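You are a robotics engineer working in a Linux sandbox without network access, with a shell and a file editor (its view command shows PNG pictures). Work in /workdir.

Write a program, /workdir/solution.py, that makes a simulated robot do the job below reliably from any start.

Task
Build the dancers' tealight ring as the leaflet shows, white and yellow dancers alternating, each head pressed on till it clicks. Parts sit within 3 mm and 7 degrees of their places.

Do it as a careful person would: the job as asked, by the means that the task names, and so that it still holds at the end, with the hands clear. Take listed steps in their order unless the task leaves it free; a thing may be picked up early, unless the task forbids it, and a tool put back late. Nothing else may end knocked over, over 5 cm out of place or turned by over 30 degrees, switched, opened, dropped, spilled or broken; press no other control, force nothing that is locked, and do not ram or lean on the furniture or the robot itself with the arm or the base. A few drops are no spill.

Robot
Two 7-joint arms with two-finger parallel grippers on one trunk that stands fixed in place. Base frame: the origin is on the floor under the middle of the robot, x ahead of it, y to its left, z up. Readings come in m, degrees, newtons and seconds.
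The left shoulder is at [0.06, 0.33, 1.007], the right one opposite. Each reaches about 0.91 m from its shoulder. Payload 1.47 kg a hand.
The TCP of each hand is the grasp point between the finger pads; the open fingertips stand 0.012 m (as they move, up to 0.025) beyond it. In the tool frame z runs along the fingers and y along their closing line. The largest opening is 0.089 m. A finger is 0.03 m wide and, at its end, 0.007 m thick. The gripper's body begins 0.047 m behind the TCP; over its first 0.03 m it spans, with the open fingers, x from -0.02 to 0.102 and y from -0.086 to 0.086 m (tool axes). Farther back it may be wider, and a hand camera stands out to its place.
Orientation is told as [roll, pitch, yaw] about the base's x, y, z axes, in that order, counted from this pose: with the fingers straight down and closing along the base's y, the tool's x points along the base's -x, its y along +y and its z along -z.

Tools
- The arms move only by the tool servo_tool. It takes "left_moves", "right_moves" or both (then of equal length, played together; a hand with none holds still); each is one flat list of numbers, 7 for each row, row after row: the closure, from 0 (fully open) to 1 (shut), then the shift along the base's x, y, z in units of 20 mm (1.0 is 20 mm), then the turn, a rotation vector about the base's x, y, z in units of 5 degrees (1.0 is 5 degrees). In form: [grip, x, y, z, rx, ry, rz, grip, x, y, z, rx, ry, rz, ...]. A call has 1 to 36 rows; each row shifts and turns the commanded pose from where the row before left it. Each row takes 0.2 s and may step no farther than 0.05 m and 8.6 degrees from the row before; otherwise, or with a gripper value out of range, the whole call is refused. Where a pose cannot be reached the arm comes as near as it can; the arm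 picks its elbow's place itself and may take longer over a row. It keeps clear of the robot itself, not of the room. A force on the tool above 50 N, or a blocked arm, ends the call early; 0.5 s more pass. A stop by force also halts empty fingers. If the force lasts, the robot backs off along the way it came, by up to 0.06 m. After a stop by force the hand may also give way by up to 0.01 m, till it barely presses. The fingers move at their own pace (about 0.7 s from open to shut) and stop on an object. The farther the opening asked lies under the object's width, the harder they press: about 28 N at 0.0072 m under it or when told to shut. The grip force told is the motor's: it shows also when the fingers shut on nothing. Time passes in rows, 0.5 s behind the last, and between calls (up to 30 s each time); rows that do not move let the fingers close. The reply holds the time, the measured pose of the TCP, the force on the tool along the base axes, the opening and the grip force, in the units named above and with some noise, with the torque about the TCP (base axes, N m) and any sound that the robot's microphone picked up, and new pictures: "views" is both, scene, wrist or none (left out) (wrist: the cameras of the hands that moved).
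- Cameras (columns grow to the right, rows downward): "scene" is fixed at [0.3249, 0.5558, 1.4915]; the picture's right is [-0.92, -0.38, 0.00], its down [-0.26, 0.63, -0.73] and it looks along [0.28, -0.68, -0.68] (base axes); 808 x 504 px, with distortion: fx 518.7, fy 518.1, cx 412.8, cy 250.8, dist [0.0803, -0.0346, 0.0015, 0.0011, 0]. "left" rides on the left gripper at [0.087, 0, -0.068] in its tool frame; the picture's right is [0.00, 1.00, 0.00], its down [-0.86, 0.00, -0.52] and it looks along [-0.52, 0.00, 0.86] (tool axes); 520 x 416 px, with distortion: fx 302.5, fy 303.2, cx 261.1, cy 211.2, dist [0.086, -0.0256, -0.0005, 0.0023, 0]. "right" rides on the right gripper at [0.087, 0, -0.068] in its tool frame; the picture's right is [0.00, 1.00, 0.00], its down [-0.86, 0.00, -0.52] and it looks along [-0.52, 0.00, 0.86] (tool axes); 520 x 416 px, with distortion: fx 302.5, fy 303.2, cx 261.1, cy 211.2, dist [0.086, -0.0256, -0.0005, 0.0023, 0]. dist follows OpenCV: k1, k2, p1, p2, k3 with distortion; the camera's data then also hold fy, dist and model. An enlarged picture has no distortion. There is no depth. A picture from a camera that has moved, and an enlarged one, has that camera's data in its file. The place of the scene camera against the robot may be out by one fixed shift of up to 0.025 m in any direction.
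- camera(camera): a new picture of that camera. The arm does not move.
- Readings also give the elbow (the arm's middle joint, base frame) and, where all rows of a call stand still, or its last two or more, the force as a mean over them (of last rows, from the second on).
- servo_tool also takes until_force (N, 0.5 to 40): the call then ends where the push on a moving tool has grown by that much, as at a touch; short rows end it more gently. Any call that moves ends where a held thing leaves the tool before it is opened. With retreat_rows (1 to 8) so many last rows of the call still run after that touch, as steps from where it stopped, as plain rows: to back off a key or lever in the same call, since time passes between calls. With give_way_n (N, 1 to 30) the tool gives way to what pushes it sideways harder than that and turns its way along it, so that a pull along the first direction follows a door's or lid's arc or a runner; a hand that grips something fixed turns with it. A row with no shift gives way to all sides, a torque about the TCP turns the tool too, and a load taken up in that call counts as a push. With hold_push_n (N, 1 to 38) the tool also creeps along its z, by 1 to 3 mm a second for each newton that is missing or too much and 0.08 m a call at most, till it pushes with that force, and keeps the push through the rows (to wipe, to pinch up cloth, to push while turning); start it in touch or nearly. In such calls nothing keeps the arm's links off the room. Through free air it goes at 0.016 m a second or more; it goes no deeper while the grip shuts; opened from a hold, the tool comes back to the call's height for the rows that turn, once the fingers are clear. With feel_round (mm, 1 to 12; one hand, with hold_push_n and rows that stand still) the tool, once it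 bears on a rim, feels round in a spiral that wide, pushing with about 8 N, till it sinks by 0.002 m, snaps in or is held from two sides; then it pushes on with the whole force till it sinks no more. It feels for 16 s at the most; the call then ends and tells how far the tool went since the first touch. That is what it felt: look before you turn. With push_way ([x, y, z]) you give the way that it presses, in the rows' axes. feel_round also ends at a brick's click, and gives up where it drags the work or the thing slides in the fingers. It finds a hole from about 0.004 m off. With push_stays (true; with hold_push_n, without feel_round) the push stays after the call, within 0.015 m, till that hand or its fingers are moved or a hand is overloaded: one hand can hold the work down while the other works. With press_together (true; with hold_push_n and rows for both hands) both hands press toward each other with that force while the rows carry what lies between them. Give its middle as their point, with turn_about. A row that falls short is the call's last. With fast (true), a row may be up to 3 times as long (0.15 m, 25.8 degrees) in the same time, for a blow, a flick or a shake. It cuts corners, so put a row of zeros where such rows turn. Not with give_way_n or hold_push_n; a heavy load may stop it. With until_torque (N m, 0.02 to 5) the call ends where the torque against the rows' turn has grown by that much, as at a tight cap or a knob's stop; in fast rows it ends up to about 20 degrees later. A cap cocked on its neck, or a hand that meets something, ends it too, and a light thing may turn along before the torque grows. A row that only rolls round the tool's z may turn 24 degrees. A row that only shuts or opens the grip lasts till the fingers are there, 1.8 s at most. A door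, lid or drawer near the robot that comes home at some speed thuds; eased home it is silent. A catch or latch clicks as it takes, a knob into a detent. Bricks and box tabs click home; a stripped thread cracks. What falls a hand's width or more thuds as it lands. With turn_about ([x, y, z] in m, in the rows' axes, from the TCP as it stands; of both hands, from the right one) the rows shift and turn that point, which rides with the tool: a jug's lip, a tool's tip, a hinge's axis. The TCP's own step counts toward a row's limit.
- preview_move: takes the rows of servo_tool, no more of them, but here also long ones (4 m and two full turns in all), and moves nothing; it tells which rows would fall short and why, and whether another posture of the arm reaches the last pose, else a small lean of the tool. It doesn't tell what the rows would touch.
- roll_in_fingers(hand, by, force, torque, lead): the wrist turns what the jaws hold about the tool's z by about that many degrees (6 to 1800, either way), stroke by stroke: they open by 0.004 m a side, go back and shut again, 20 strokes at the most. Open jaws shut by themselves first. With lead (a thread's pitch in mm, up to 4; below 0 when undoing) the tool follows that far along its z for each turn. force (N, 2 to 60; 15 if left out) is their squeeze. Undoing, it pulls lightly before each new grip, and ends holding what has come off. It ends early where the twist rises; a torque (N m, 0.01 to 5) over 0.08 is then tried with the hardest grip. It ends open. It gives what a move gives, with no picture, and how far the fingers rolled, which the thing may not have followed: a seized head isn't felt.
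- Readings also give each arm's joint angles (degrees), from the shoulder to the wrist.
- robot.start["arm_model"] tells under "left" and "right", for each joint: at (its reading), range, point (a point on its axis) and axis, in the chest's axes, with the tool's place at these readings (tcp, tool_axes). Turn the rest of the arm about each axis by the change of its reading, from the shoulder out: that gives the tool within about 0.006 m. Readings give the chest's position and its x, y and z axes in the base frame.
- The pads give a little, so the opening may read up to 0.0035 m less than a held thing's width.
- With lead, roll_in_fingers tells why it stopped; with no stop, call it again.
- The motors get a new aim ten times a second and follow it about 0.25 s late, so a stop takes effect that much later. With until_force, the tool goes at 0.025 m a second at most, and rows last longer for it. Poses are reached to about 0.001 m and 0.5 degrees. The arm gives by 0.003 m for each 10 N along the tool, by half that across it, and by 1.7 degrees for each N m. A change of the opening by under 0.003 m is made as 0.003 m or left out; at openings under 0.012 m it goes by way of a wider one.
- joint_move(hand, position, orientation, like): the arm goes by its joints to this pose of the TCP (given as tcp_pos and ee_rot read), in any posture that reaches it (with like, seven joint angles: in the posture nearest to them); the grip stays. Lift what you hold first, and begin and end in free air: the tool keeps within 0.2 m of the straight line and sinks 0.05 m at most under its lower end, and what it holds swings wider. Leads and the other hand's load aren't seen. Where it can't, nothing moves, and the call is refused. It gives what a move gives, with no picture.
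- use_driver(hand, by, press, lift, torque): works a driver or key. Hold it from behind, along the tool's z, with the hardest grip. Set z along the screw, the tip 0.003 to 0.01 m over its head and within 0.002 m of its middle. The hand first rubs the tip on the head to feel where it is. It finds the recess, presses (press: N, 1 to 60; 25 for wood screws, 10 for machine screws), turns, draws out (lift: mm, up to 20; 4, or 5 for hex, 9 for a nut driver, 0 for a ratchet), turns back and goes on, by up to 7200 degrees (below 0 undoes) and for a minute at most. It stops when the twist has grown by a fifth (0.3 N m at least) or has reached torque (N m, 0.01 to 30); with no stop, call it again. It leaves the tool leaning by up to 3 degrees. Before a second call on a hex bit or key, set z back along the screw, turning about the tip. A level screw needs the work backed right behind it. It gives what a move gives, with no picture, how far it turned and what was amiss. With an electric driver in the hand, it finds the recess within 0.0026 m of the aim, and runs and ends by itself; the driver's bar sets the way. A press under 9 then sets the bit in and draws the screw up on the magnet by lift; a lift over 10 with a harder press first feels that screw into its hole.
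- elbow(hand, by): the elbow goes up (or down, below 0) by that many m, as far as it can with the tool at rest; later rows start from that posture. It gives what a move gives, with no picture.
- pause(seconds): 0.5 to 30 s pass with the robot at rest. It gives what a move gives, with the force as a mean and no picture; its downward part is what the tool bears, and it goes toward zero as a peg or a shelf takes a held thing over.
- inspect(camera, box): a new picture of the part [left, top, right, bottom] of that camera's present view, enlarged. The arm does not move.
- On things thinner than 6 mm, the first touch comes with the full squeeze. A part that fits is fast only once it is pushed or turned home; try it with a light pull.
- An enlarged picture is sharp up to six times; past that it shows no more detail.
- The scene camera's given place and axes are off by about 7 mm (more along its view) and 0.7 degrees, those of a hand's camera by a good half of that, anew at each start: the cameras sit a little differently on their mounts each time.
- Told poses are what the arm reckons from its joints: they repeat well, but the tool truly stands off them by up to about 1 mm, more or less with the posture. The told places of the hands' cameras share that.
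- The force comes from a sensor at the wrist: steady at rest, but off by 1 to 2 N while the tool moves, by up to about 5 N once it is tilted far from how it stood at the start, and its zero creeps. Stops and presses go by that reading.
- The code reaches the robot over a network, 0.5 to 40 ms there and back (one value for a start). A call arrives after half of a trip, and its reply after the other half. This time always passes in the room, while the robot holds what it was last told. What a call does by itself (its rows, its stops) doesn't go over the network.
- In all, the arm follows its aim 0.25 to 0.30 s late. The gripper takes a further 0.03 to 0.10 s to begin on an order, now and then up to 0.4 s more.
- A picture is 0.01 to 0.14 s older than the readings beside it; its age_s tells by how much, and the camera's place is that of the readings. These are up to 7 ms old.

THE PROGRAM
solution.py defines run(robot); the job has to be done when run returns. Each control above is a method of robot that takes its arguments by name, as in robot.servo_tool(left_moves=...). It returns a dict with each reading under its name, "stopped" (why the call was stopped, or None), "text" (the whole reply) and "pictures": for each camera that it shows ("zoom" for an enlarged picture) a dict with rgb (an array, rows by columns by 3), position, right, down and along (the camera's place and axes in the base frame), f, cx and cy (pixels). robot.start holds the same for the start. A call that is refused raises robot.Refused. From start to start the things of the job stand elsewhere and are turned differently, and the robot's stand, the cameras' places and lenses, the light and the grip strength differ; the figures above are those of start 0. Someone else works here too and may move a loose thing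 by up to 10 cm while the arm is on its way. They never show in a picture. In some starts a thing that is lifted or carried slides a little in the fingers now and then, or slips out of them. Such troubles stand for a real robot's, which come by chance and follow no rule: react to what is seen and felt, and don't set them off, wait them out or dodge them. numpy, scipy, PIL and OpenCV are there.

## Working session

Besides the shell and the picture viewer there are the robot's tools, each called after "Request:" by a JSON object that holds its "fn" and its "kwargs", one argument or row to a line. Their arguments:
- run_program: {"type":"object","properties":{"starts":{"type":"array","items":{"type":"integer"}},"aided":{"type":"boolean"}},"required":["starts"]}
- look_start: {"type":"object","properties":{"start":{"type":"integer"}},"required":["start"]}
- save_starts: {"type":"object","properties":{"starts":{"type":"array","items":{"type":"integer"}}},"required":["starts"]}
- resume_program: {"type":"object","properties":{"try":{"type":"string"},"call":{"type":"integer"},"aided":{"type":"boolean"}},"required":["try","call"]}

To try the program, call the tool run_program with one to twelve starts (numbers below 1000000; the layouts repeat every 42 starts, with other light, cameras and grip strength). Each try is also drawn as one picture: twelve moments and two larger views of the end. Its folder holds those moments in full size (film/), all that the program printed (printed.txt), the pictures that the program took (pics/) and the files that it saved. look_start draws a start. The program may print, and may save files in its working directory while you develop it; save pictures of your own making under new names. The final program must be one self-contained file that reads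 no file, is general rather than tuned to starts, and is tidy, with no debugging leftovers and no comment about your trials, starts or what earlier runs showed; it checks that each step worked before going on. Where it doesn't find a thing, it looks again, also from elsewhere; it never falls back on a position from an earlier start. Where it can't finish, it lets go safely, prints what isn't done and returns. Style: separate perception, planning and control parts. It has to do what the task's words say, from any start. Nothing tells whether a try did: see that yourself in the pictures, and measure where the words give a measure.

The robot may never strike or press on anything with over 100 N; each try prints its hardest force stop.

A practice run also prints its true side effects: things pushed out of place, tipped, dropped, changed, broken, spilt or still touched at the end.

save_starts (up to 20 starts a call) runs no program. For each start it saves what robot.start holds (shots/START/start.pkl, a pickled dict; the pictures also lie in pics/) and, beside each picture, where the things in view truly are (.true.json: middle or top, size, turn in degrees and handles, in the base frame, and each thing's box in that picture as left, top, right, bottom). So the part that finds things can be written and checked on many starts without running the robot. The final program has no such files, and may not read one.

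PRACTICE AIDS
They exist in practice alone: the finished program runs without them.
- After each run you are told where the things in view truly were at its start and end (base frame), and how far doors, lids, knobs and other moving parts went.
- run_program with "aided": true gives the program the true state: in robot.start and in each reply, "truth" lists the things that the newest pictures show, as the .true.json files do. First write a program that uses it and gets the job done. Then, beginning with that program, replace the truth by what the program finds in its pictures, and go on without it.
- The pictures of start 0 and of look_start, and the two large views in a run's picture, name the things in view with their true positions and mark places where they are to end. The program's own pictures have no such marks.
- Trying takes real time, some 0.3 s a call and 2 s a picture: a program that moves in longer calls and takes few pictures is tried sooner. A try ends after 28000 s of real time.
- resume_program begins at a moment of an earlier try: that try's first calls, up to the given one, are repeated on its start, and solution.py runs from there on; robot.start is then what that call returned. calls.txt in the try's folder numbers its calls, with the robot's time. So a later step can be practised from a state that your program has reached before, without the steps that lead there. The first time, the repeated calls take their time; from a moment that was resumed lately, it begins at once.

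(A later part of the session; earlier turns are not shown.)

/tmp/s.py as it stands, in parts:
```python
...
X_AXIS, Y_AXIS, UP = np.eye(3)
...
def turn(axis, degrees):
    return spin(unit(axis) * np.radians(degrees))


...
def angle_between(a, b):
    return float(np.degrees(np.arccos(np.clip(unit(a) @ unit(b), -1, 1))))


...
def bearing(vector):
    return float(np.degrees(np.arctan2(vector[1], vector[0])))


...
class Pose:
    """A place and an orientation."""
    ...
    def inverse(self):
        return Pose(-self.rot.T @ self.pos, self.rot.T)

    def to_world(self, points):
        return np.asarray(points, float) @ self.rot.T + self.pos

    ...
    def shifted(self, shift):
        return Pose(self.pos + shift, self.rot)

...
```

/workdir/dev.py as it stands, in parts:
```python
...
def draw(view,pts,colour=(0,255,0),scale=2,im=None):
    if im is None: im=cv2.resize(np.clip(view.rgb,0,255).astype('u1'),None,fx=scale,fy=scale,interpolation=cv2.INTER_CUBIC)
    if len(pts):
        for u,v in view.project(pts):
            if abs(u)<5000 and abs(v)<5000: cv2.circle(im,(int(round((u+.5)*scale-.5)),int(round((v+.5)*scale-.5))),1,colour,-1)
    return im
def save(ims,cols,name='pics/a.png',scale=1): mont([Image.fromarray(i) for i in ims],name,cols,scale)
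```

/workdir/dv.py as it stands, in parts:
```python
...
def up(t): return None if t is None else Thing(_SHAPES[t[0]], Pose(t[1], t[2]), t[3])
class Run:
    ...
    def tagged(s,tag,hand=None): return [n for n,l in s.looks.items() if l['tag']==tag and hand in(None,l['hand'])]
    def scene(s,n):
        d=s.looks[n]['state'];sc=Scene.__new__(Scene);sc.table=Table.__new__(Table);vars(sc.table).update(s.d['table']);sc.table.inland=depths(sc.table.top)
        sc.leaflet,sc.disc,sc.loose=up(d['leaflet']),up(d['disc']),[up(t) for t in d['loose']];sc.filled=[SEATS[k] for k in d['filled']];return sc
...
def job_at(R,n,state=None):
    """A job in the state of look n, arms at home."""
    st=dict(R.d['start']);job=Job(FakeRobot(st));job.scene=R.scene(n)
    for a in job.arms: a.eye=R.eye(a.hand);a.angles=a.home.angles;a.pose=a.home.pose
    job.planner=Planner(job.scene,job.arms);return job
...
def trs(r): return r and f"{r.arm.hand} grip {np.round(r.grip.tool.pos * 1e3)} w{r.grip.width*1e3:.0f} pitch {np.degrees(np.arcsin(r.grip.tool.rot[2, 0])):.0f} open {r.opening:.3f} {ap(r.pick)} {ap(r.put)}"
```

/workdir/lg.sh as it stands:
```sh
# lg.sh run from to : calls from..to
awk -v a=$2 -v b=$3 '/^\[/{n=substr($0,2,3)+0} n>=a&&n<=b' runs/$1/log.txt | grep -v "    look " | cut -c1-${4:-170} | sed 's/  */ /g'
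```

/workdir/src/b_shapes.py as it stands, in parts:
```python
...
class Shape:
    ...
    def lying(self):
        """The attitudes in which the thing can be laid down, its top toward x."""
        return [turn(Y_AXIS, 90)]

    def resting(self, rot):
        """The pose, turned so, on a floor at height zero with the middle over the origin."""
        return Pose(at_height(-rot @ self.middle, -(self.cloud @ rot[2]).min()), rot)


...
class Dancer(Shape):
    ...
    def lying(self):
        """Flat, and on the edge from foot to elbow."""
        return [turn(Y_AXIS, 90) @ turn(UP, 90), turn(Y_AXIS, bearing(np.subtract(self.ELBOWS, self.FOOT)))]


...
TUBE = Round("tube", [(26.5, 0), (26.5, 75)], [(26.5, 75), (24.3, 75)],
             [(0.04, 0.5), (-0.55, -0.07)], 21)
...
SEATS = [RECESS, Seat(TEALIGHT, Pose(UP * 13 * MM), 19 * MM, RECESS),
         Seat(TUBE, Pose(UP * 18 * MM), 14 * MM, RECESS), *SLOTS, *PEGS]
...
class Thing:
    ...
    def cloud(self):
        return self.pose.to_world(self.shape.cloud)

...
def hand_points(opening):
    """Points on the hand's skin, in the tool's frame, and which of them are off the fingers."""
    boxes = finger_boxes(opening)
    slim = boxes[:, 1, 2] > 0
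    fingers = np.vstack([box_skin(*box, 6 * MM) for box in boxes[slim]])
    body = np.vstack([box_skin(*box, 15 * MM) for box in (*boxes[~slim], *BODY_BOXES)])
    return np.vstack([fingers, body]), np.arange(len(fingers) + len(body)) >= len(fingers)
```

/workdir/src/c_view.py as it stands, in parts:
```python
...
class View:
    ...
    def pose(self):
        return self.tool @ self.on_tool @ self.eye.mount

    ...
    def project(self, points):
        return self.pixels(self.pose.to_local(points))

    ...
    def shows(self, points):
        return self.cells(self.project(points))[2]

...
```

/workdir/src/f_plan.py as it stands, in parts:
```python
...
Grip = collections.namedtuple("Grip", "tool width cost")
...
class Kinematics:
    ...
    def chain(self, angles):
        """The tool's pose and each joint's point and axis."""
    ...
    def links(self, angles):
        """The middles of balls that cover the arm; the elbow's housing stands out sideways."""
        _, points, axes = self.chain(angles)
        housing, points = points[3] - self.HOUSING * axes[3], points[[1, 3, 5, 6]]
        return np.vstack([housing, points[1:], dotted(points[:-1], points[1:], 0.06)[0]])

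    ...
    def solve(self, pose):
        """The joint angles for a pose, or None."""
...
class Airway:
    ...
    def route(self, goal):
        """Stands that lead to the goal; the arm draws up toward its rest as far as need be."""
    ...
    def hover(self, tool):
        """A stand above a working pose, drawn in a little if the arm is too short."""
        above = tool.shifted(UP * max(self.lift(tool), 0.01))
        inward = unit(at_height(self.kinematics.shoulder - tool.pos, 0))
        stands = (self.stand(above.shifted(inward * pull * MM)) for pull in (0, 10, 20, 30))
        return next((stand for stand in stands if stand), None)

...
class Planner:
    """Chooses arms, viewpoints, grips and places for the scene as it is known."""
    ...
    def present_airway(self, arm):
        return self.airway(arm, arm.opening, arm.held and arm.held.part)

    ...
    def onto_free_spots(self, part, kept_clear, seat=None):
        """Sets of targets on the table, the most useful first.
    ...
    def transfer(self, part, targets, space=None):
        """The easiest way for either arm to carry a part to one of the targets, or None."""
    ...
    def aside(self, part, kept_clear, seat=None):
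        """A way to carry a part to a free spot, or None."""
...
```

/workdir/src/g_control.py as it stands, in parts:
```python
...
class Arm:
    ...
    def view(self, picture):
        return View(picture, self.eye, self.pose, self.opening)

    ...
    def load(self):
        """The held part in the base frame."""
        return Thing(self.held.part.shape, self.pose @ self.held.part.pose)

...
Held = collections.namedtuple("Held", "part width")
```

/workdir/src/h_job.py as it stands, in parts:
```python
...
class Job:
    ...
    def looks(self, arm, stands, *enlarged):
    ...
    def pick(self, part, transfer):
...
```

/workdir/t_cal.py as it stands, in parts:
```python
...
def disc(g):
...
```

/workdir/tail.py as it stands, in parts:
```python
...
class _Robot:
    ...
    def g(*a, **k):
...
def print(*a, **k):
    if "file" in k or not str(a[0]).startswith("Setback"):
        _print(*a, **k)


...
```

```bash
cd /workdir && bash lg.sh 027_start134 169 200 260 | grep -v "seen_at_seat\|holds\|^ head" | head -30; cat > t_a.py <<'E'
from restock import *
R=Run('027_start131')
S=R.tagged('survey');ims=[]
P=np.array([.354,-.167,.752])
for n in S[:24]:
    v=R.view(n)
    if v.hand if hasattr(v,'hand') else True:
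        u=v.project(P)
        if -20<u[0]<540 and -20<u[1]<436:
            print(n,np.round(u),v.shows(P))
            im=np.asarray(draw(v,[],scale=1));im=cv2.copyMakeBorder(im,80,80,80,80,0);x,y=np.rint(u).astype(int)+80
            ims.append(cv2.resize(im[y-50:y+50,x-50:x+50],(300,300)))
while len(ims)%4: ims.append(ims[0]*0)
Image.fromarray(np.vstack([np.hstack(ims[i:i+4]) for i in range(0,len(ims),4)])).save('pics/a.png')
E
python t_a.py
```

```text
[169 272.4] . servo r 6r g1.00 d[-23.7 3.7 127.6] -> [ 0.7413 -0.4367 0.9108] F [ 0.6 0.3 -1.1] w 0.0749 
[170 272.4] in_hand tube [ 0.7428 -0.4568 0.8872] lean 90.1 yaw 93.5 sc 0.90 | err [ 0.8 -0.8 -0.8] tilt 90 yaw -86.0 change [-0.9 0.3 0.9] (0.1s)
[171 275.1] . joint r -> [ 0.7081 -0.3963 0.9138] F [ 0. 0.1 -0.2] w 0.0749 stopped (right hand): the arm was blocked; the commanded pose is now t 
[171 275.1] !!!! TROUBLE the right hand met something @ fill/put_aside/set_down/travel/fly/swing/call
[171 275.1] ==== STEP filled 2 real 356
[172 277.1] . joint r -> [0.5169 0.1069 1.0379] F [ 0.9 0. -0.3] w 0.0749 
[173 277.1] find_disc disc [0.5376 0.1109 0.749 ] lean 0.0 yaw 49.5 sc 0.83 | err [ 0.6 -0.1 0. ] tilt 0 yaw -101.0 ; leaflet [0.7094 0.1211 0.8699] lean 0.0 yaw -2.4 sc 0.87 (0.1s)
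[173 277.1] ==== STEP filled 2 real 360
[173 277.1] transfer right grip [-6. 0. 51.] pitch -45 open 0.073 [[ 0.585 -0.276 0.772] tilt 45 cam -0 c51] [[ 0.576 -0.328 0.791] tilt 45 cam 90 c34] (0.3s)
[174 280.1] . joint r -> [ 0.5986 -0.2655 0.9163] F [ 0.9 0.1 -0.8] w 0.0749 
[175 280.1] in_hand tube [ 0.5985 -0.2773 0.8869] lean 90.3 yaw 152.9 sc 0.83 | err [ 0.5 -0.3 -0.1] tilt 90 yaw 90.0 change [ 1. -0.1 0.8] (0.1s)
[176 281.9] . servo r 6r g1.00 d[ -0.5 1.5 -137.3] -> [ 0.5981 -0.2646 0.8021] F [ 0.4 0.5 -0.8] w 0.0749 
[177 283.1] . servo r 2r g1.00 d[ 0.2 0.7 -12.4] {'until_force': 3} -> [ 0.598 -0.2647 0.7959] F [ 1. 0.3 -0.3] w 0.0749 stopped in row 2 (right hand): the force on the tool changed by as muc 
[178 284.2] . servo r 2r g0.10 d[0. 0. 0.] -> [ 0.598 -0.2647 0.7959] F [ 0.8 0.3 -0.4] w 0.0803 
[179 285.4] . servo r 2r g0.03 d[0. 0. 0.] -> [ 0.5979 -0.2647 0.7959] F [ 0.8 0.2 -0.4] w 0.0863 
[180 286.4] . servo r 2r g0.03 d[ 0. 0. 40.] -> [ 0.5981 -0.2643 0.8159] F [ 0.8 0.1 -0.4] w 0.0863 
[180 286.4] ==== STEP filled 2 real 373
[180 286.4] two_lookouts right (0.1s)
[181 287.8] . servo r 4r g0.03 d[ 0. 0. 83.6] -> [ 0.5979 -0.2645 0.8791] F [0.6 0.4 0.2] w 0.0863 
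[182 290.3] . joint r -> [ 0.6358 -0.2906 0.9063] F [0.4 0.2 0. ] w 0.0863 
[184 293.1] . joint r -> [ 0.612 -0.2379 0.9059] F [ 0.6 0.1 -0.4] w 0.0863 
[185 293.1] studied tube [ 0.5986 -0.2699 0.7662] lean 90.2 yaw 93.0 sc 0.92 | err [ 0.6 -0.9 0.2] tilt 90 yaw 90.0 (1.0s)
[185 293.1] transfer right grip [-6. 0. 51.] pitch -45 open 0.073 [[ 0.585 -0.27 0.772] tilt 45 cam 0 c47] [[0.54 0.105 0.809] tilt 45 cam -71 c34] (0.4s)
[185 293.1] transfer right grip [ 0. 0. 68.] pitch 0 open 0.073 [[ 0.598 -0.276 0.808] tilt 0 cam 90 c4] [[0.538 0.111 0.826] tilt 0 cam -41 c6] (0.3s)
[185 293.1] transfer right grip [ 0. 0. 68.] pitch 0 open 0.073 [[ 0.628 -0.328 0.808] tilt 0 cam -45 c2] [[0.538 0.111 0.826] tilt 0 cam 64 c3] (0.1s)
[185 293.1] transfer left grip [ 0. 0. 68.] pitch 0 open 0.073 [[0.536 0.574 0.808] tilt 0 cam 15 c2] [[0.538 0.111 0.826] tilt 0 cam -71 c3] (0.1s)
[185 293.1] transfer left grip [ 0. 0. 68.] pitch 0 open 0.073 [[0.468 0.568 0.808] tilt 0 cam 135 c6] [[0.538 0.111 0.826] tilt 0 cam 109 c7] (0.1s)
[185 293.1] transfer left grip [ 0. 0. 68.] pitch 0 open 0.073 [[ 0.408 -0.002 0.808] tilt 0 cam -45 c2] [[0.538 0.111 0.826] tilt 0 cam 19 c2] (0.1s)
[185 293.1] transfer left grip [ 0. 0. 68.] pitch 0 open 0.073 [[ 0.6 -0.084 0.816] tilt 0 cam -60 c4] [[0.538 0.111 0.826] tilt 0 cam 64 c4] (0.2s)
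[185 293.1] transfer right grip [-6. 0. 51.] pitch -45 open 0.073 [[ 0.585 -0.27 0.772] tilt 45 cam 0 c29] [[ 0.598 -0.27 0.791] tilt 45 cam 90 c40] (0.4s)
9 [154. 264.] True
15 [374. 278.] False
73 [160. 276.] False
79 [369. 289.] False
120 [163. 285.] False
126 [366. 298.] False
152 [154. 264.] False
158 [373. 280.] False
```

View /workdir/pics/a.png

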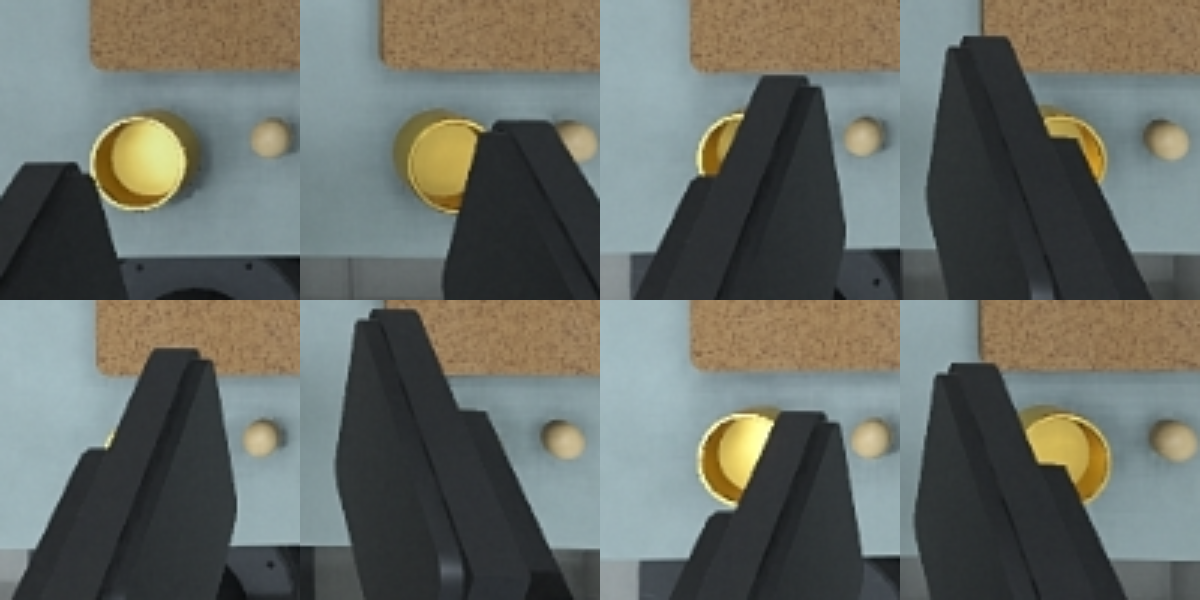

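```bash
cd /workdir && cat src/d_survey.py; sed -n 168,174p runs/027_start134/calls.txt | cut -c1-400; grep -a "^\[171" runs/027_start134/log.txt
```

```text
CELL = 2 * MM
MAP_LOW, MAP_HIGH = np.array([0.0, -0.9]), np.array([1.3, 0.9])
MAP = level_grid(MAP_LOW, MAP_HIGH, CELL)
FOUND, SURE = 0.35, 0.5
HOLE_DARKNESS = 0.15


def map_cells(points):
    cells = np.clip((points[..., :2] - MAP_LOW) / CELL + 0.5, 0, np.subtract(MAP.shape[:2], 1))
    return cells[..., 0].astype(np.intp), cells[..., 1].astype(np.intp)


def learn_table_tint(views):
    """The table is the greenest large area in a camera's pictures."""
    eye = views[0].eye
    points = level_grid((0.5, -0.45), (0.9, 0.6), 5 * MM).reshape(-1, 3) + UP * TABLE
    tints = np.vstack([tint[seen] for tint, seen in (view.tints(points) for view in views)])
    usual = np.median(tints[tints[:, 0] < np.percentile(tints[:, 0], 30)], axis=0)
    for _ in range(4):
        usual = np.median(tints[np.linalg.norm(tints - usual, axis=1) < 0.03], axis=0)
    eye.table_tint = eye.table_tint + usual


def tidied(mask, operation, size):
    kernel = cv2.getStructuringElement(cv2.MORPH_ELLIPSE, (int(size / CELL) | 1,) * 2)
    return cv2.morphologyEx(mask.astype(np.uint8), operation, kernel)


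def depths(mask):
    """How far inside a mask each cell of the map lies."""
    return cv2.distanceTransform(mask.astype(np.uint8), cv2.DIST_L2, 5) * CELL


def hulls(mask, least_area, merged=False):
    """Fills the convex outline of each large patch of a mask, or of all of them together."""
    patches = [patch for patch in cv2.findContours(mask, cv2.RETR_EXTERNAL, cv2.CHAIN_APPROX_SIMPLE)[0]
               if cv2.contourArea(patch) * CELL ** 2 > least_area]
    filled = np.zeros_like(mask)
    for patch in [np.vstack(patches)] if merged and patches else patches:
        cv2.fillConvexPoly(filled, cv2.convexHull(patch), 1)
    return filled > 0


def is_racked(part):
    return isinstance(part.shape, Dancer) and part.lean < 20 and part.pose.pos[2] < MAT + 4 * MM


class Table:
    """The table top, its mats, the rack's rails and the wall, mapped by their colours."""

    def __init__(self, views):
        votes = np.zeros((4, *MAP.shape[:2]))
        for view in views:
            tints, seen = view.tints(MAP + UP * (TABLE + MAT) / 2)
            red, blue = tints[..., 0], tints[..., 1]
            wooden = (red > 0.18) & (red < 0.48) & (blue < -0.17)
            votes += seen & np.array([seen, (abs(red) < 0.03) & (abs(blue) < 0.03), wooden,
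                                      wooden & (red < 0.3) & (blue > -0.32)])
        bare, wooden, pale = votes[1:] > 0.45 * votes[0]
        self.top = hulls(tidied(bare, cv2.MORPH_OPEN, 10 * MM), 0.003, merged=True)
        if not self.top.any():
            raise Trouble("the table is not in sight")
        self.low, self.high = MAP[self.top].min(axis=0), MAP[self.top].max(axis=0)
        self.inland = depths(self.top)
        wooden = tidied(wooden & self.top, cv2.MORPH_CLOSE, 6 * MM)
        mats = tidied(tidied(wooden, cv2.MORPH_OPEN, 60 * MM), cv2.MORPH_DILATE, 24 * MM) & wooden
        mats = tidied(tidied(mats, cv2.MORPH_CLOSE, 40 * MM), cv2.MORPH_OPEN, 26 * MM) > 0
        rails = tidied(tidied(pale & mats, cv2.MORPH_OPEN, 22 * MM), cv2.MORPH_CLOSE, 36 * MM) > 0
        labels = cv2.connectedComponents(mats.astype(np.uint8))[1]
        rack = MAP[(labels == np.bincount(labels[rails & mats], minlength=1).argmax()) & self.top]
        self.rack = at_height((rack.min(axis=0) + rack.max(axis=0)) / 2, MAT)
        self.ground = np.select([MAP[..., 1] < self.low[1] + 4 * MM, mats, self.top],
                                [3.0, MAT, TABLE], TABLE - 0.02).astype(np.float32)

    def add_rails(self, parts):
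        """The rack's rails run under the rows of dancers that stand in it."""
        racked = [part.pose for part in parts if is_racked(part) and apart(part.middle, self.rack) < 0.13]
        patch = box_skin((-23 * MM, -22 * MM, 0), (23 * MM, 22 * MM, 0), 0.05)
        for a, b in itertools.product(racked, repeat=2):
            if abs(a.to_local(b.pos)[0]) < 0.012:
                rows, columns = map_cells(np.vstack([a.to_world(patch), b.to_world(patch)]))
                corners = np.column_stack([columns, rows]).astype(np.int32)
                cv2.fillConvexPoly(self.ground, cv2.convexHull(corners), RAIL)

    def floors(self, point, radius):
        """The heights on which a thing near this point may rest."""
        around = point + np.vstack([ring(radius, 0, 12)[0], np.zeros(3)])
        heights = np.unique(self.ground[map_cells(around)])
        return [TABLE, MAT] + [float(z) for z in heights if MAT + MM < z < CLUTTER]


def placed(shape, rots, floors):
    return [shape.resting(rot).shifted(UP * floor) for rot in rots for floor in floors]


def levelled(pose):
    return Pose(at_height(pose.pos, TABLE), turn(UP, bearing(pose.rot[:, 0])))


def large_candidates(shape, views, table, step):
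    """Rough places for the disc or the leaflet, which stand level on the table."""
    shifts = level_grid(table.low, table.high + (0.1, 0, 0), step).reshape(-1, 3)
    trials = [(pose, shifts) for pose in placed(shape, shape.standing(), [TABLE])]
    return [thing.pose for thing in searched(shape, views, trials, step, 3)]


def fitted_level(shape, views, pose, reach):
    """Fits a large thing that stands level on the table."""
    fit = refined(shape, views, pose, (reach, reach, reach / 6), (0.1, 0.1, 4), reach)
    return judged(shape, views, levelled(fit.pose), slack=reach / 6)


def best_of(things, least):
    return max((thing for thing in things if thing.score > least), key=lambda thing: thing.score,
               default=None)


def find_parts(shape, views, low, high, poses, count):
    """Candidates for a loose part in a rectangle of the table, the likeliest first."""
    step = 2.5 * MM if shape is HEAD else 4 * MM
    trials = likely_trials(shape, views, poses, level_grid(low, high, step), step)
    fits = [refined(shape, views, thing.pose, 4 * MM, 1 if shape is HEAD else 5, reach=step)
            for thing in searched(shape, views, trials, step, 3 * count + 9) if thing.score > 0.4 * FOUND]
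    return distinct([fit for fit in fits if fit.score > FOUND], count + 3, 0.7 * shape.width)


def find_again(thing, views, floors, rots, radius):
    """The best fit near where a thing was thought to be, in any of the given attitudes.

    A head is nearly a ball, so its fit is kept from leaning either way.
    """
    shape, step = thing.shape, max(1.5 * MM, radius / 15)
    twist = (0.1, 0.1, 10) if shape is HEAD else 8
    shifts = level_grid(thing.middle - radius, thing.middle + radius, step).reshape(-1, 3)
    rough = [hit for pose in placed(shape, rots, floors)
             for hit in searched(shape, views, [(pose, shifts)], step, 1)]
    rough = sorted(rough, key=lambda hit: -hit.score)[:6] + [thing]
    return best_of([refined(shape, views, hit.pose, 3 * MM, twist, reach=1.2 * step) for hit in rough], -1)


def calibrate(views, disc):
    """Fits a camera's seat on its hand to views of the disc from all round; gives the disc."""
    eye = views[0].eye

    def disc_pose(numbers):
        return Pose(disc.pose.pos + at_height(numbers[6:8], 0), spin(UP * numbers[8]) @ disc.pose.rot)

    def mount(numbers):
        return Pose(numbers[:3], spin(numbers[3:6]))

    def cameras(numbers):
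        back = disc_pose(numbers).inverse()
        return [back @ view.tool @ view.on_tool @ mount(numbers) for view in views]

    def misfit(numbers):
        shown = [view.pixels(camera.to_local(DISC.middle))
                 for view, camera in zip(views, cameras(numbers))]
        return np.append(np.subtract(shown, middles) / 2, numbers / spreads)

    shifts = level_grid((-0.05, -0.05), (0.05, 0.05), 2.5 * MM).reshape(-1, 3)
    middles = [view.project(disc.middle + shifts[agreement(DISC, [view], disc.pose, shifts, 2 * MM).argmax()])
               for view in views]
    spreads = np.array([4 * MM, 4 * MM, 7 * MM, 0.01, 0.01, 0.01, 0.02, 0.02, 0.05])
    rough = least_squares(misfit, np.zeros(len(spreads)), x_scale=spreads, loss="soft_l1").x
    numbers = align(DISC, views, cameras, spreads, np.geomspace(5 * MM, 0.4 * MM, 10), rough)
    eye.mount = mount(numbers)
    fits = [judged(DISC, [view], disc_pose(numbers)) for view in views]
    if len(fits) < 3 or min(fit.score for fit in fits) < FOUND:
        eye.mount = Pose()
        raise Trouble("the pictures of the disc do not agree")
    return fits[-1]


def hole_darkness(view, head, end):
    """How much darker than its rim the middle of one end of a head looks."""
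    inner, outer = (np.vstack([ring(radius * MM, HEAD.height * end, 24)[0] for radius in radii])
                    for radii in ((0.7, 1.4, 2.1), (4.4, 5.0)))
    pixels = [view.project(head.pose.to_world(points)) for points in (inner, outer)]
    middle, rim = (np.percentile(view.sample(spot[None]).sum(axis=2), 25) for spot in pixels)
    return 1 - middle / max(rim, 1)


def with_hole_known(head, views):
    """The head with its foot at the hole's end, or None if the views show neither end."""
    signs = [0.0, 0.0]
    for end, outward in enumerate((-head.pose.axis, head.pose.axis)):
        slants = [angle_between(outward, view.pose.pos - head.middle) for view in views]
        if min(slants) < 65:
            signs[end] = hole_darkness(views[np.argmin(slants)], head, end) - HOLE_DARKNESS
    if not any(signs):
        return None
    if signs[0] > signs[1]:
        return head
    return Thing(HEAD, head.pose.turned(turn(head.pose.rot[:, 0], 180), head.middle), head.score)
168 270.7 s servo_tool
169 272.4 s servo_tool
170 272.4 s inspect
171 275.1 s joint_move
172 277.1 s joint_move
173 277.1 s camera
174 280.1 s joint_move
[171  275.1]     . joint r   -> [ 0.7081 -0.3963  0.9138] F [ 0.   0.1 -0.2] w 0.0749 stopped (right hand): the arm was blocked; the commanded pose is now t 
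[171  275.1] !!!! TROUBLE the right hand met something @ fill/put_aside/set_down/travel/fly/swing/call
[171  275.1] ==== STEP filled 2 real 356
```

```bash
cd /workdir && cat > t_a.py <<'E'
from restock import *
R=Run('027_start134');job=job_at(R,170);arm=job.arms[1];K=arm.kinematics
print('wall',job.scene.table.low)
t0=Pose(*R.looks[170]['tool']);a0=K.solve(t0);print(np.round(a0),t0.pos)
part=up(R.looks[170]['state']['held'][1][0])
# replan
job2=job_at(R,158);tube=[p for p in R.scene(162).loose if p.shape is TUBE][0];job2.scene=R.scene(162);job2.planner=Planner(job2.scene,job2.arms)
tube=[p for p in job2.scene.loose if p.shape is TUBE][0]
tr=job2.planner.aside(tube,[job2.scene.disc.middle],SEATS[2]);print(trs(tr));a1=tr.put.hover.angles;print(np.round(a1))
for f in np.linspace(0,1,11):
    a=a0+f*(a1-a0);T=K.chain(a)[0];L=K.links(a);H=T.to_world(hand_points(.075)[0])
    print(round(f,1),np.round(T.pos,3),np.round(a),'links miny',np.round(L[:,1].min(),3),'hand miny',np.round(H[:,1].min(),3),np.round(H[H[:,1].argmin()],3))
E
python t_a.py; sed -n '/^def fingertips/,/^def way_out/p' src/*.py | head -70; ls runs/027_start134/film
```

```text
wall [ 0.348 -0.494  0.   ]
[  0.  47.   0.  62. -32.  72. -83.] [ 0.7413 -0.4367  0.9108]
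def fingertips(opening):
    """How far the fingertips stand beyond the tool's point; they swing on 55 mm links."""
    return float(np.sqrt(0.055 ** 2 - (opening / 2 - 0.009) ** 2) - 0.030)


def way_out(tool):
00_0s.png
01_33s.png
02_61s.png
03_106s.png
04_136s.png
05_176s.png
06_246s.png
07_310s.png
08_382s.png
09_534s.png
10_668s.png
11_811s.pngTraceback (most recent call last):
  File "/workdir/t_a.py", line 7, in <module>
    job2=job_at(R,158);tube=[p for p in R.scene(162).loose if p.shape is TUBE][0];job2.scene=R.scene(162);job2.planner=Planner(job2.scene,job2.arms)
  File "/workdir/dv.py", line 38, in job_at
    st=dict(R.d['start']);job=Job(FakeRobot(st));job.scene=R.scene(n)
                                                           ~~~~~~~^^^
  File "/workdir/dv.py", line 29, in scene
    d=s.looks[n]['state'];sc=Scene.__new__(Scene);sc.table=Table.__new__(Table);vars(sc.table).update(s.d['table']);sc.table.inland=depths(sc.table.top)
      ~~~~~~~^^^
KeyError: 158
```

```bash
cd /workdir && sed -i 's/job_at(R,158)/job_at(R,159)/' t_a.py && python t_a.py; sed -n '/^def way_out/,/^class /p' src/b_shapes.py | head -70
```

```text
wall [ 0.348 -0.494  0.   ]
[  0.  47.   0.  62. -32.  72. -83.] [ 0.7413 -0.4367  0.9108]
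right grip [30.  0. 38.] w76 pitch 0 open 0.086 [[ 0.762 -0.438  0.787] tilt 45 cam -86 c45 lean 90 z 0.7662] [[ 0.638 -0.372  0.796] tilt 0 cam 90 c3 lean 90 z 0.7665]
[ -4.  23.   0.  94.   0.  62. -94.]
0.0 [ 0.741 -0.437  0.911] [  0.  47.   0.  62. -32.  72. -83.] links miny -0.386 hand miny -0.46 [ 0.698 -0.46   0.907]
0.1 [ 0.732 -0.431  0.91 ] [ -0.  45.   0.  65. -29.  71. -84.] links miny -0.388 hand miny -0.454 [ 0.689 -0.454  0.905]
0.2 [ 0.722 -0.425  0.909] [ -1.  42.   0.  68. -25.  70. -85.] links miny -0.39 hand miny -0.45 [ 0.701 -0.45   1.003]
0.3 [ 0.712 -0.418  0.909] [ -1.  40.   0.  72. -22.  69. -86.] links miny -0.392 hand miny -0.449 [ 0.691 -0.449  1.002]
0.4 [ 0.702 -0.412  0.91 ] [ -1.  38.   0.  75. -19.  68. -87.] links miny -0.393 hand miny -0.447 [ 0.681 -0.447  1.001]
0.5 [ 0.691 -0.405  0.91 ] [ -2.  35.   0.  78. -16.  67. -88.] links miny -0.395 hand miny -0.445 [ 0.671 -0.445  0.999]
0.6 [ 0.681 -0.398  0.911] [ -2.  33.   0.  81. -13.  66. -90.] links miny -0.396 hand miny -0.443 [ 0.66  -0.443  0.998]
0.7 [ 0.67  -0.392  0.912] [ -3.  30.   0.  85. -10.  65. -91.] links miny -0.397 hand miny -0.44 [ 0.649 -0.44   0.997]
0.8 [ 0.659 -0.385  0.914] [ -3.  28.   0.  88.  -6.  64. -92.] links miny -0.398 hand miny -0.438 [ 0.637 -0.438  0.996]
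0.9 [ 0.649 -0.378  0.915] [ -4.  26.   0.  91.  -3.  63. -93.] links miny -0.399 hand miny -0.435 [ 0.626 -0.435  0.994]
1.0 [ 0.638 -0.372  0.917] [ -4.  23.   0.  94.   0.  62. -94.] links miny -0.4 hand miny -0.432 [ 0.662 -0.432  0.993]
def way_out(tool):
    """The steepest direction in which the fingers can leave what lies between them."""
    return unit(UP - tool.rot[:, 1] * tool.rot[2, 1])


def finger_boxes(opening):
    """Boxes round both fingers and their links, in the tool's frame, each as two corners."""
    pad, tip = opening / 2 / MM, fingertips(opening) / MM
    boxes = [((-12, pad, tip - 3), (12, pad + 7, tip)),
             ((-16, pad, tip - 45), (16, pad + 7, tip - 3)),
             ((-9, pad + 7, tip - 45), (9, pad + 14, tip - 8)),
             ((-16, pad, tip - 70), (16, pad + 23, tip - 40)),
             ((-12, 10, -75), (12, pad + 36, tip - 54)),
             ((-12, 10, -80), (12, 62 + 0.56 * pad, -38))]
    boxes = np.array(boxes) * MM
    return np.concatenate([boxes, np.sort(boxes * (1, -1, 1), axis=1)])


BODY_BOXES = np.array([((-31, -55, -150), (41, 55, -44)), ((-60, -24, -120), (-27, 24, -76)),
                       ((66, -28, -105), (106, 28, -58)), ((30, -12, -150), (90, 12, -90))]) * MM


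@functools.lru_cache(maxsize=None)
def hand_points(opening):
    """Points on the hand's skin, in the tool's frame, and which of them are off the fingers."""
    boxes = finger_boxes(opening)
    slim = boxes[:, 1, 2] > 0
    fingers = np.vstack([box_skin(*box, 6 * MM) for box in boxes[slim]])
    body = np.vstack([box_skin(*box, 15 * MM) for box in (*boxes[~slim], *BODY_BOXES)])
    return np.vstack([fingers, body]), np.arange(len(fingers) + len(body)) >= len(fingers)
```

```bash
cd /workdir && cat > t_a.py <<'E'
from restock import *
R=Run('027_start134');job=job_at(R,170);arm=job.arms[1];K=arm.kinematics
import json
for n in (162,164,170,173):
    t=Pose(*R.looks[n]['tool']);print(n,t.pos,np.round(t.rot,2).tolist(),np.round(K.solve(t)) if K.solve(t) is not None else None)
sc=R.scene(162);job2=job_at(R,159);job2.scene=sc;job2.planner=P=Planner(sc,job2.arms)
part=R.load(170);g=Grip(up(R.looks[170]['state']['held'][1][0]).pose.inverse(),.076,0)
a0=K.solve(Pose(*R.looks[170]['tool']))
for way in (90,-90):
  for yaw in (0,180):
    rot=turn(UP,way)@TUBE.lying()[0]@turn(UP,yaw)
    tool=TUBE.resting(rot).shifted((.638,-.372,.74))@g.tool
    print(way,yaw,np.round(tool.pos,3),round(bearing(tool.rot[:,0])),round(angle_between(tool.axis,-UP)))
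E
python t_a.py; cat runs/027_start134/pics/*_right.json | head -0; ls runs/027_start134/pics | sed -n 50,75p
```

```text
162 [ 0.7428 -0.4375  0.9115] [[-0.06, 1.0, 0.03], [0.87, 0.06, -0.5], [-0.5, -0.0, -0.87]] [  0.  48.   0.  61. -31.  72. -83.]
164 [ 0.7619 -0.44    0.8224] [[-0.05, 1.0, 0.03], [0.86, 0.06, -0.5], [-0.5, 0.0, -0.87]] [ -0.  58.   0.  57. -33.  66. -80.]
170 [ 0.7413 -0.4367  0.9108] [[-0.05, 1.0, 0.03], [0.86, 0.06, -0.5], [-0.5, -0.0, -0.86]] [  0.  47.   0.  62. -32.  72. -83.]
173 [0.5169 0.1069 1.0379] [[0.94, 0.22, 0.25], [0.22, -0.97, 0.06], [0.26, -0.0, -0.97]] [46. 21.  0. 82. -9. 64. 36.]
90 0 [ 0.627 -0.372  0.739] 0 150
90 180 [ 0.649 -0.372  0.794] 180 30
-90 0 [ 0.649 -0.372  0.739] -180 150
-90 180 [ 0.627 -0.372  0.794] 0 30
059_zoom.png
061_zoom.json
061_zoom.png
064_zoom.json
064_zoom.png
067_zoom.json
067_zoom.png
074_zoom.json
074_zoom.png
076_left.json
076_left.png
079_left.json
079_left.png
086_zoom.json
086_zoom.png
089_zoom.json
089_zoom.png
092_zoom.json
092_zoom.png
097_zoom.json
097_zoom.png
099_zoom.json
099_zoom.png
106_zoom.json
106_zoom.png
108_left.json
```

```bash
cd /workdir && cat > solution.py <<'E'
import numpy as np
def run(robot):
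    s=robot.start
    for k in ("right_tcp_pos","right_ee_rot","right_joint angles","right_elbow","stopped"): print(k,s.get(k))
    print(s.get("text","")[:600])
    robot.camera(camera="scene"); robot.camera(camera="right")
E
```

```text
(no output)
```

Request:
{"fn": "resume_program", "kwargs": {
  "try": "027_start134",
  "call": 171
}}

```text
start 134: the program ran to its end; ended at 275 s after 2 calls; force stops 0; side effects: ring shade is still touched; picture: runs/028_start134/film.png
truly, at the start (base frame, m): slotted disc middle [0.537, 0.111, 0.749], turned -101.0 degrees; dancer middle [0.455, 0.434, 0.791], turned -86.0 degrees; dancer middle [0.525, 0.439, 0.791], turned -86.0 degrees; dancer middle [0.595, 0.444, 0.791], turned -86.0 degrees; dancer middle [0.602, 0.355, 0.791], turned -86.0 degrees; dancer middle [0.532, 0.349, 0.791], turned -86.0 degrees; dancer middle [0.462, 0.344, 0.791], turned -86.0 degrees; brass holder middle [0.385, 0.068, 0.752], turned -78.0 degrees; battery tealight middle [0.396, -0.03, 0.763], turned 28.0 degrees; clear tube shade middle [0.632, -0.126, 0.785], turned -91.0 degrees; bead head middle [0.401, 0.189, 0.749], turned 121.0 degrees; bead head middle [0.483, -0.248, 0.749], turned 11.0 degrees; bead head middle [0.37, -0.099, 0.749], turned -147.0 degrees; bead head middle [0.736, -0.197, 0.749], turned 135.0 degrees; bead head middle [0.532, -0.124, 0.757], turned -91.0 degrees; bead head middle [0.41, -0.21, 0.749], turned -64.0 degrees
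truly, at the end (base frame, m): slotted disc middle [0.537, 0.111, 0.749], turned -101.0 degrees; dancer middle [0.455, 0.434, 0.791], turned -86.0 degrees; dancer middle [0.525, 0.439, 0.791], turned -86.0 degrees; dancer middle [0.595, 0.444, 0.791], turned -86.0 degrees; dancer middle [0.602, 0.355, 0.791], turned -86.0 degrees; dancer middle [0.532, 0.349, 0.791], turned -86.0 degrees; dancer middle [0.462, 0.344, 0.791], turned -86.0 degrees; brass holder middle [0.538, 0.111, 0.76], turned -74.0 degrees; battery tealight middle [0.537, 0.112, 0.775], turned 55.0 degrees; clear tube shade middle [0.699, -0.4, 0.885], turned -155.0 degrees; bead head middle [0.401, 0.189, 0.749], turned 121.0 degrees; bead head middle [0.483, -0.248, 0.749], turned 11.0 degrees; bead head middle [0.37, -0.099, 0.749], turned -147.0 degrees; bead head middle [0.755, -0.206, 0.75], turned 82.0 degrees; bead head middle [0.41, -0.21, 0.749], turned -64.0 degrees; board of lamp parts middle [0.562, -0.125, 0.744], turned -91.0 degrees
right_tcp_pos [0.708, -0.3966, 0.9137]
right_ee_rot [-0.2, -8.0, -155.3]
right_joint angles [-7.6, 49.0, 6.3, 52.7, -8.3, 85.7, -26.8]
right_elbow [0.3141, -0.3581, 1.1599]
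stopped stopped (right hand): the arm was blocked; the commanded pose is now the measured one
clock: 275.1
left_tcp_pos: [0.2698, 0.4995, 1.1302]
left_ee_rot: [0.0, 0.1, 180.0]
left_wrist_force: [0.1, -0.1, 0.1]
left_torque: [0.04, 0.01, -0.01]
left_gripper_width: 0.0484
left_grasp_force: 0.1
left_joint angles: [-38.1, -38.4, -0.5, 123.3, -0.2, 95.0, -38.5]
left_elbow: [-0.0511, 0.2429, 1.269]
right_tcp_pos: [0.708, -0.3966, 0.9137]
right_ee_rot: [-0.2, -8.0, -155.3]
right_wrist_force: [0.0, 0.1, -0.2]
right_torque: [-0.01, 0.01, 0.0]
right_gripper_width: 0.0749
right_grasp_force: 27.5
right_joint angles: [-7.6, 49.0, 6.3, 52.7, -8.3, 85.7, -26.8]
right_elbow: [0.3141, -0.3581, 1.1599]
```

View /workdir/runs/028_start134/film.png

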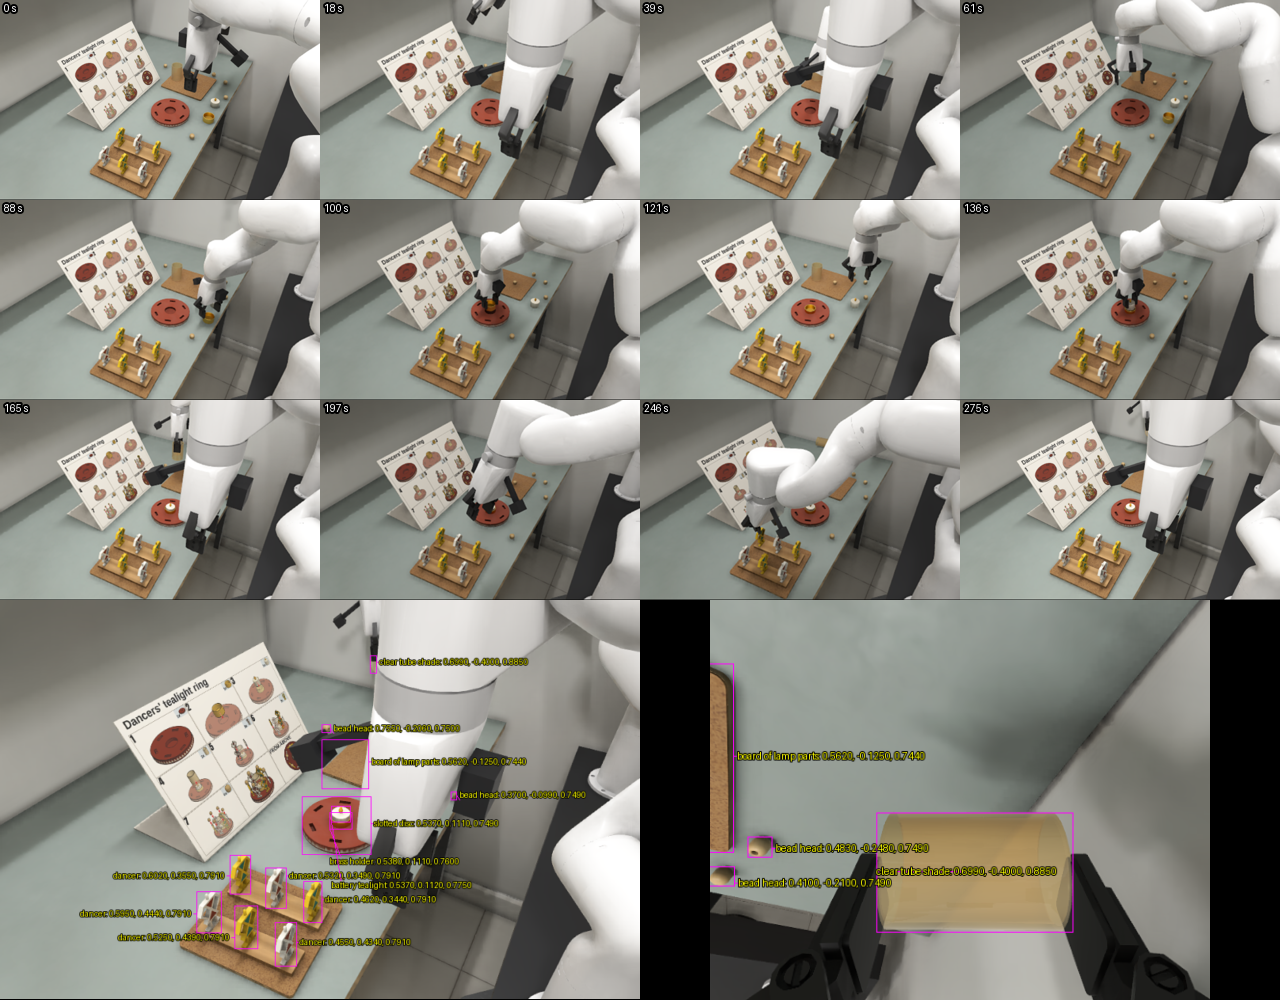

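```bash
cd /workdir && cat > t_a.py <<'E'
from restock import *
R=Run('027_start134');job=job_at(R,170);arm=job.arms[1];K=arm.kinematics
a=np.array([-7.6, 49.0, 6.3, 52.7, -8.3, 85.7, -26.8]);T,pts,ax=K.chain(a)
print(T.pos,np.round(pts,3));H=T.to_world(hand_points(.075)[0]);print(H[H[:,1].argmin()],K.links(a)[:,1].min())
sc=job.scene;print(sc.table.low,sc.table.high,sc.leaflet.cloud.min(0),sc.leaflet.cloud.max(0))
print(K.limits)
E
python t_a.py
```

```text
[ 0.708  -0.3963  0.9132] [[ 0.06  -0.33   1.007]
 [ 0.06  -0.33   1.007]
 [ 0.279 -0.359  1.199]
 [ 0.314 -0.358  1.16 ]
 [ 0.664 -0.38   1.167]
 [ 0.664 -0.38   1.167]
 [ 0.727 -0.388  1.062]]
[ 0.7368 -0.4745  0.9522] -0.4157338789956235
[ 0.348 -0.494  0.   ] [1.008 0.706 0.   ] [ 0.7005 -0.1015  0.74  ] [1.018  0.3295 0.9998]
[[-175.  175.]
 [-116.  118.]
 [-175.  175.]
 [  -3.  181.]
 [-175.  175.]
 [ -95.  178.]
 [-175.  175.]]
```

```bash
cd /workdir && cat > t_a.py <<'E'
from restock import *
R=Run('027_start134');job=job_at(R,170);arm=job.arms[1];K=arm.kinematics
t0=Pose(*R.looks[170]['tool']);a0=K.solve(t0);arm.angles=a0;arm.pose=t0;arm.opening=.075
part=up(R.looks[170]['state']['held'][1][0]);arm.held=Held(part,.075)
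air=job.planner.present_airway(arm)
for rot in (turn(UP,180)@t0.rot,turn(UP,176)@t0.rot):
  tool=Pose((.638,-.361,.794),rot);h=air.hover(tool);print(h and (h.pose.pos,np.round(h.angles)))
  if h:
    try:
        for s in air.route(h): print('  stop',np.round(s.pose.pos,3),np.round(s.angles))
    except Trouble as e: print(e)
    for f in np.linspace(0,1,7):
        a=a0+f*(h.angles-a0);T=K.chain(a)[0];print(round(f,2),np.round(T.pos,3),np.round(a),np.round(K.links(a)[:,1].min(),3))
E
python t_a.py; grep -a -l "blocked" runs/0[12]*/log.txt; grep -a "blocked" runs/0[12]*/log.txt | cut -c1-150
```

```text
None
None
runs/014_start8/log.txt
runs/015_start3/log.txt
runs/027_start134/log.txt
runs/014_start8/log.txt:[ 16   22.9]     . joint r   -> [ 0.4094 -0.2014  1.1139] F [ 0.1 -0.3  0.4] w 0.0888 stopped (right hand): the arm was blocke
runs/014_start8/log.txt:[ 24   34.4]     . joint r   -> [ 0.3606 -0.2925  1.0987] F [0.1 0.1 0.6] w 0.0888 stopped (right hand): the arm was blocked (
runs/014_start8/log.txt:[ 40   53.0]     . joint r   -> [ 0.4158 -0.1303  1.1023] F [-0.3 -0.4  0.3] w 0.0888 stopped (right hand): the arm was blocke
runs/014_start8/log.txt:[116  160.0]     . joint r   -> [ 0.3922 -0.1111  1.1032] F [ 0.  -0.4  0.7] w 0.0888 stopped (right hand): the arm was blocke
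runs/015_start3/log.txt:[382  490.8]     . servo r 5r g1.00 d[-1.5 -0.9  0. ] {'hold_push_n': 35} -> [0.6781 0.0152 0.8682] F [-0.4 -0.3  2.6] w 0.0 s
runs/027_start134/log.txt:[171  275.1]     . joint r   -> [ 0.7081 -0.3963  0.9138] F [ 0.   0.1 -0.2] w 0.0749 stopped (right hand): the arm was bloc
```

```bash
cd /workdir && sed -i 's/for rot in (turn(UP,180)@t0.rot,turn(UP,176)@t0.rot)/for rot in (t0.rot@turn(UP,180),turn(UP,-4)@t0.rot@turn(UP,180))/' t_a.py && python t_a.py
```

```text
(array([ 0.638 , -0.361 ,  0.9155]), array([  8.,  25.,   0.,  96., -33.,  66., 110.]))
  stop [ 0.638 -0.361  0.915] [  8.  25.   0.  96. -33.  66. 110.]
0.0 [ 0.741 -0.437  0.911] [  0.  47.   0.  62. -32.  72. -83.] -0.386
0.17 [ 0.728 -0.422  0.913] [  2.  43.   0.  68. -32.  71. -51.] -0.381
0.33 [ 0.713 -0.409  0.915] [  3.  40.   0.  73. -32.  70. -19.] -0.377
0.5 [ 0.697 -0.395  0.917] [  4.  36.   0.  79. -33.  69.  13.] -0.373
0.67 [ 0.679 -0.383  0.917] [  5.  32.   0.  85. -33.  68.  46.] -0.37
0.83 [ 0.659 -0.372  0.917] [  6.  29.   0.  90. -33.  67.  78.] -0.367
1.0 [ 0.638 -0.361  0.915] [  8.  25.   0.  96. -33.  66. 110.] -0.365
(array([ 0.638 , -0.361 ,  0.9155]), array([  8.,  27.,   0.,  93., -32.,  69., 112.]))
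  stop [ 0.638 -0.361  0.915] [  8.  27.   0.  93. -32.  69. 112.]
0.0 [ 0.741 -0.437  0.911] [  0.  47.   0.  62. -32.  72. -83.] -0.386
0.17 [ 0.728 -0.422  0.913] [  2.  44.   0.  67. -32.  71. -50.] -0.381
0.33 [ 0.713 -0.408  0.915] [  3.  40.   0.  72. -32.  71. -18.] -0.377
0.5 [ 0.696 -0.395  0.916] [  4.  37.   0.  78. -32.  70.  15.] -0.372
0.67 [ 0.678 -0.383  0.916] [  5.  33.   0.  83. -32.  70.  47.] -0.369
0.83 [ 0.659 -0.371  0.916] [  6.  30.   0.  88. -32.  69.  80.] -0.366
1.0 [ 0.638 -0.361  0.915] [  8.  27.   0.  93. -32.  69. 112.] -0.364
```

```bash
cd /workdir && cat > t_a.py <<'E'
from restock import *
R=Run('027_start134');job=job_at(R,162);P=job.planner;sc=job.scene
tube=[p for p in sc.loose if p.shape is TUBE][0]
print(R.looks[162]['state']['job'])
space=P.space(tube)
for k,t in enumerate(P.onto_free_spots(tube,[sc.disc.middle],SEATS[2])):
    tr=P.transfer(tube,t,space);print(k,trs(tr))
    if tr: print(np.round(tr.pick.hover.angles),np.round(tr.put.hover.angles),np.round(tr.put.tool.rot,2).tolist())
    if k>4:break
E
python t_a.py; grep -a "^\[15[5-9]\|^\[16[01]" runs/027_start134/log.txt | grep -a "joint\|look" | cut -c1-120
```

```text
{'surveys': 2, 'setbacks': 1, 'failures': 1, 'acquainted': True, 'unsure': False, 'has_room': True}
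0 None
1 None
2 right grip [30.  0. 38.] w76 pitch 0 open 0.086 [[ 0.762 -0.438  0.787] tilt 45 cam -86 c45 lean 90 z 0.7662] [[ 0.638 -0.372  0.796] tilt 0 cam 90 c3 lean 90 z 0.7665]
[  5.  47.   0.  68. -47.  74. 109.] [ -4.  23.   0.  94.   0.  62. -94.] [[0.0, 1.0, 0.0], [1.0, -0.0, 0.0], [0.0, 0.0, -1.0]]
3 right grip [30.  0. 38.] w76 pitch 0 open 0.086 [[ 0.762 -0.444  0.792] tilt 30 cam 94 c21 lean 90 z 0.7662] [[ 0.64  -0.312  0.796] tilt 0 cam -90 c3 lean 90 z 0.7665]
[  0.  44.   0.  66. -32.  71. -82.] [ 2. 24.  0. 94.  0. 62. 92.] [[-0.0, -1.0, 0.0], [-1.0, 0.0, 0.0], [-0.0, 0.0, -1.0]]
4 None
5 None
[155  252.2]     . joint l   -> [0.2692 0.4995 1.1296] F [ 0.1 -0.7  0.1] w 0.0484  
[156  256.2]     . joint r   -> [ 0.7001 -0.3959  0.9543] F [ 0.4  0.2 -0.2] w 0.0645  
[157  256.2]     look examine
[158  258.9]     . joint r   -> [ 0.7467 -0.3766  0.9559] F [0.8 0.8 0.1] w 0.0645  
[159  258.9]     look examine
[161  263.1]     . joint r   -> [ 0.7428 -0.4375  0.9115] F [ 0.9  0.5 -0.7] w 0.0863  
```

```bash
cd /workdir && cat > solution.py <<'E'
import numpy as np
from scipy.spatial.transform import Rotation as R
def run(robot):
    s=robot.start
    ks=("right_tcp_pos","right_ee_rot","right_joint angles","stopped","clock")
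    print([s.get(k) for k in ks])
    FD=np.diag([-1.,1,-1])
    rot=R.from_euler('xyz',s['right_ee_rot'],degrees=True).as_matrix()@FD
    goal=R.from_euler('z',-4,degrees=True).as_matrix()@rot@np.diag([-1.,-1,1])
    r=robot.joint_move(hand='right',position=[.638,-.361,.9155],orientation=R.from_matrix(goal@FD).as_euler('xyz',degrees=True).tolist(),like=[8.,27,0,93,-32,69,112])
    print([r.get(k) for k in ks]);print(r['text'][-400:])
E
```

```text
(no output)
```

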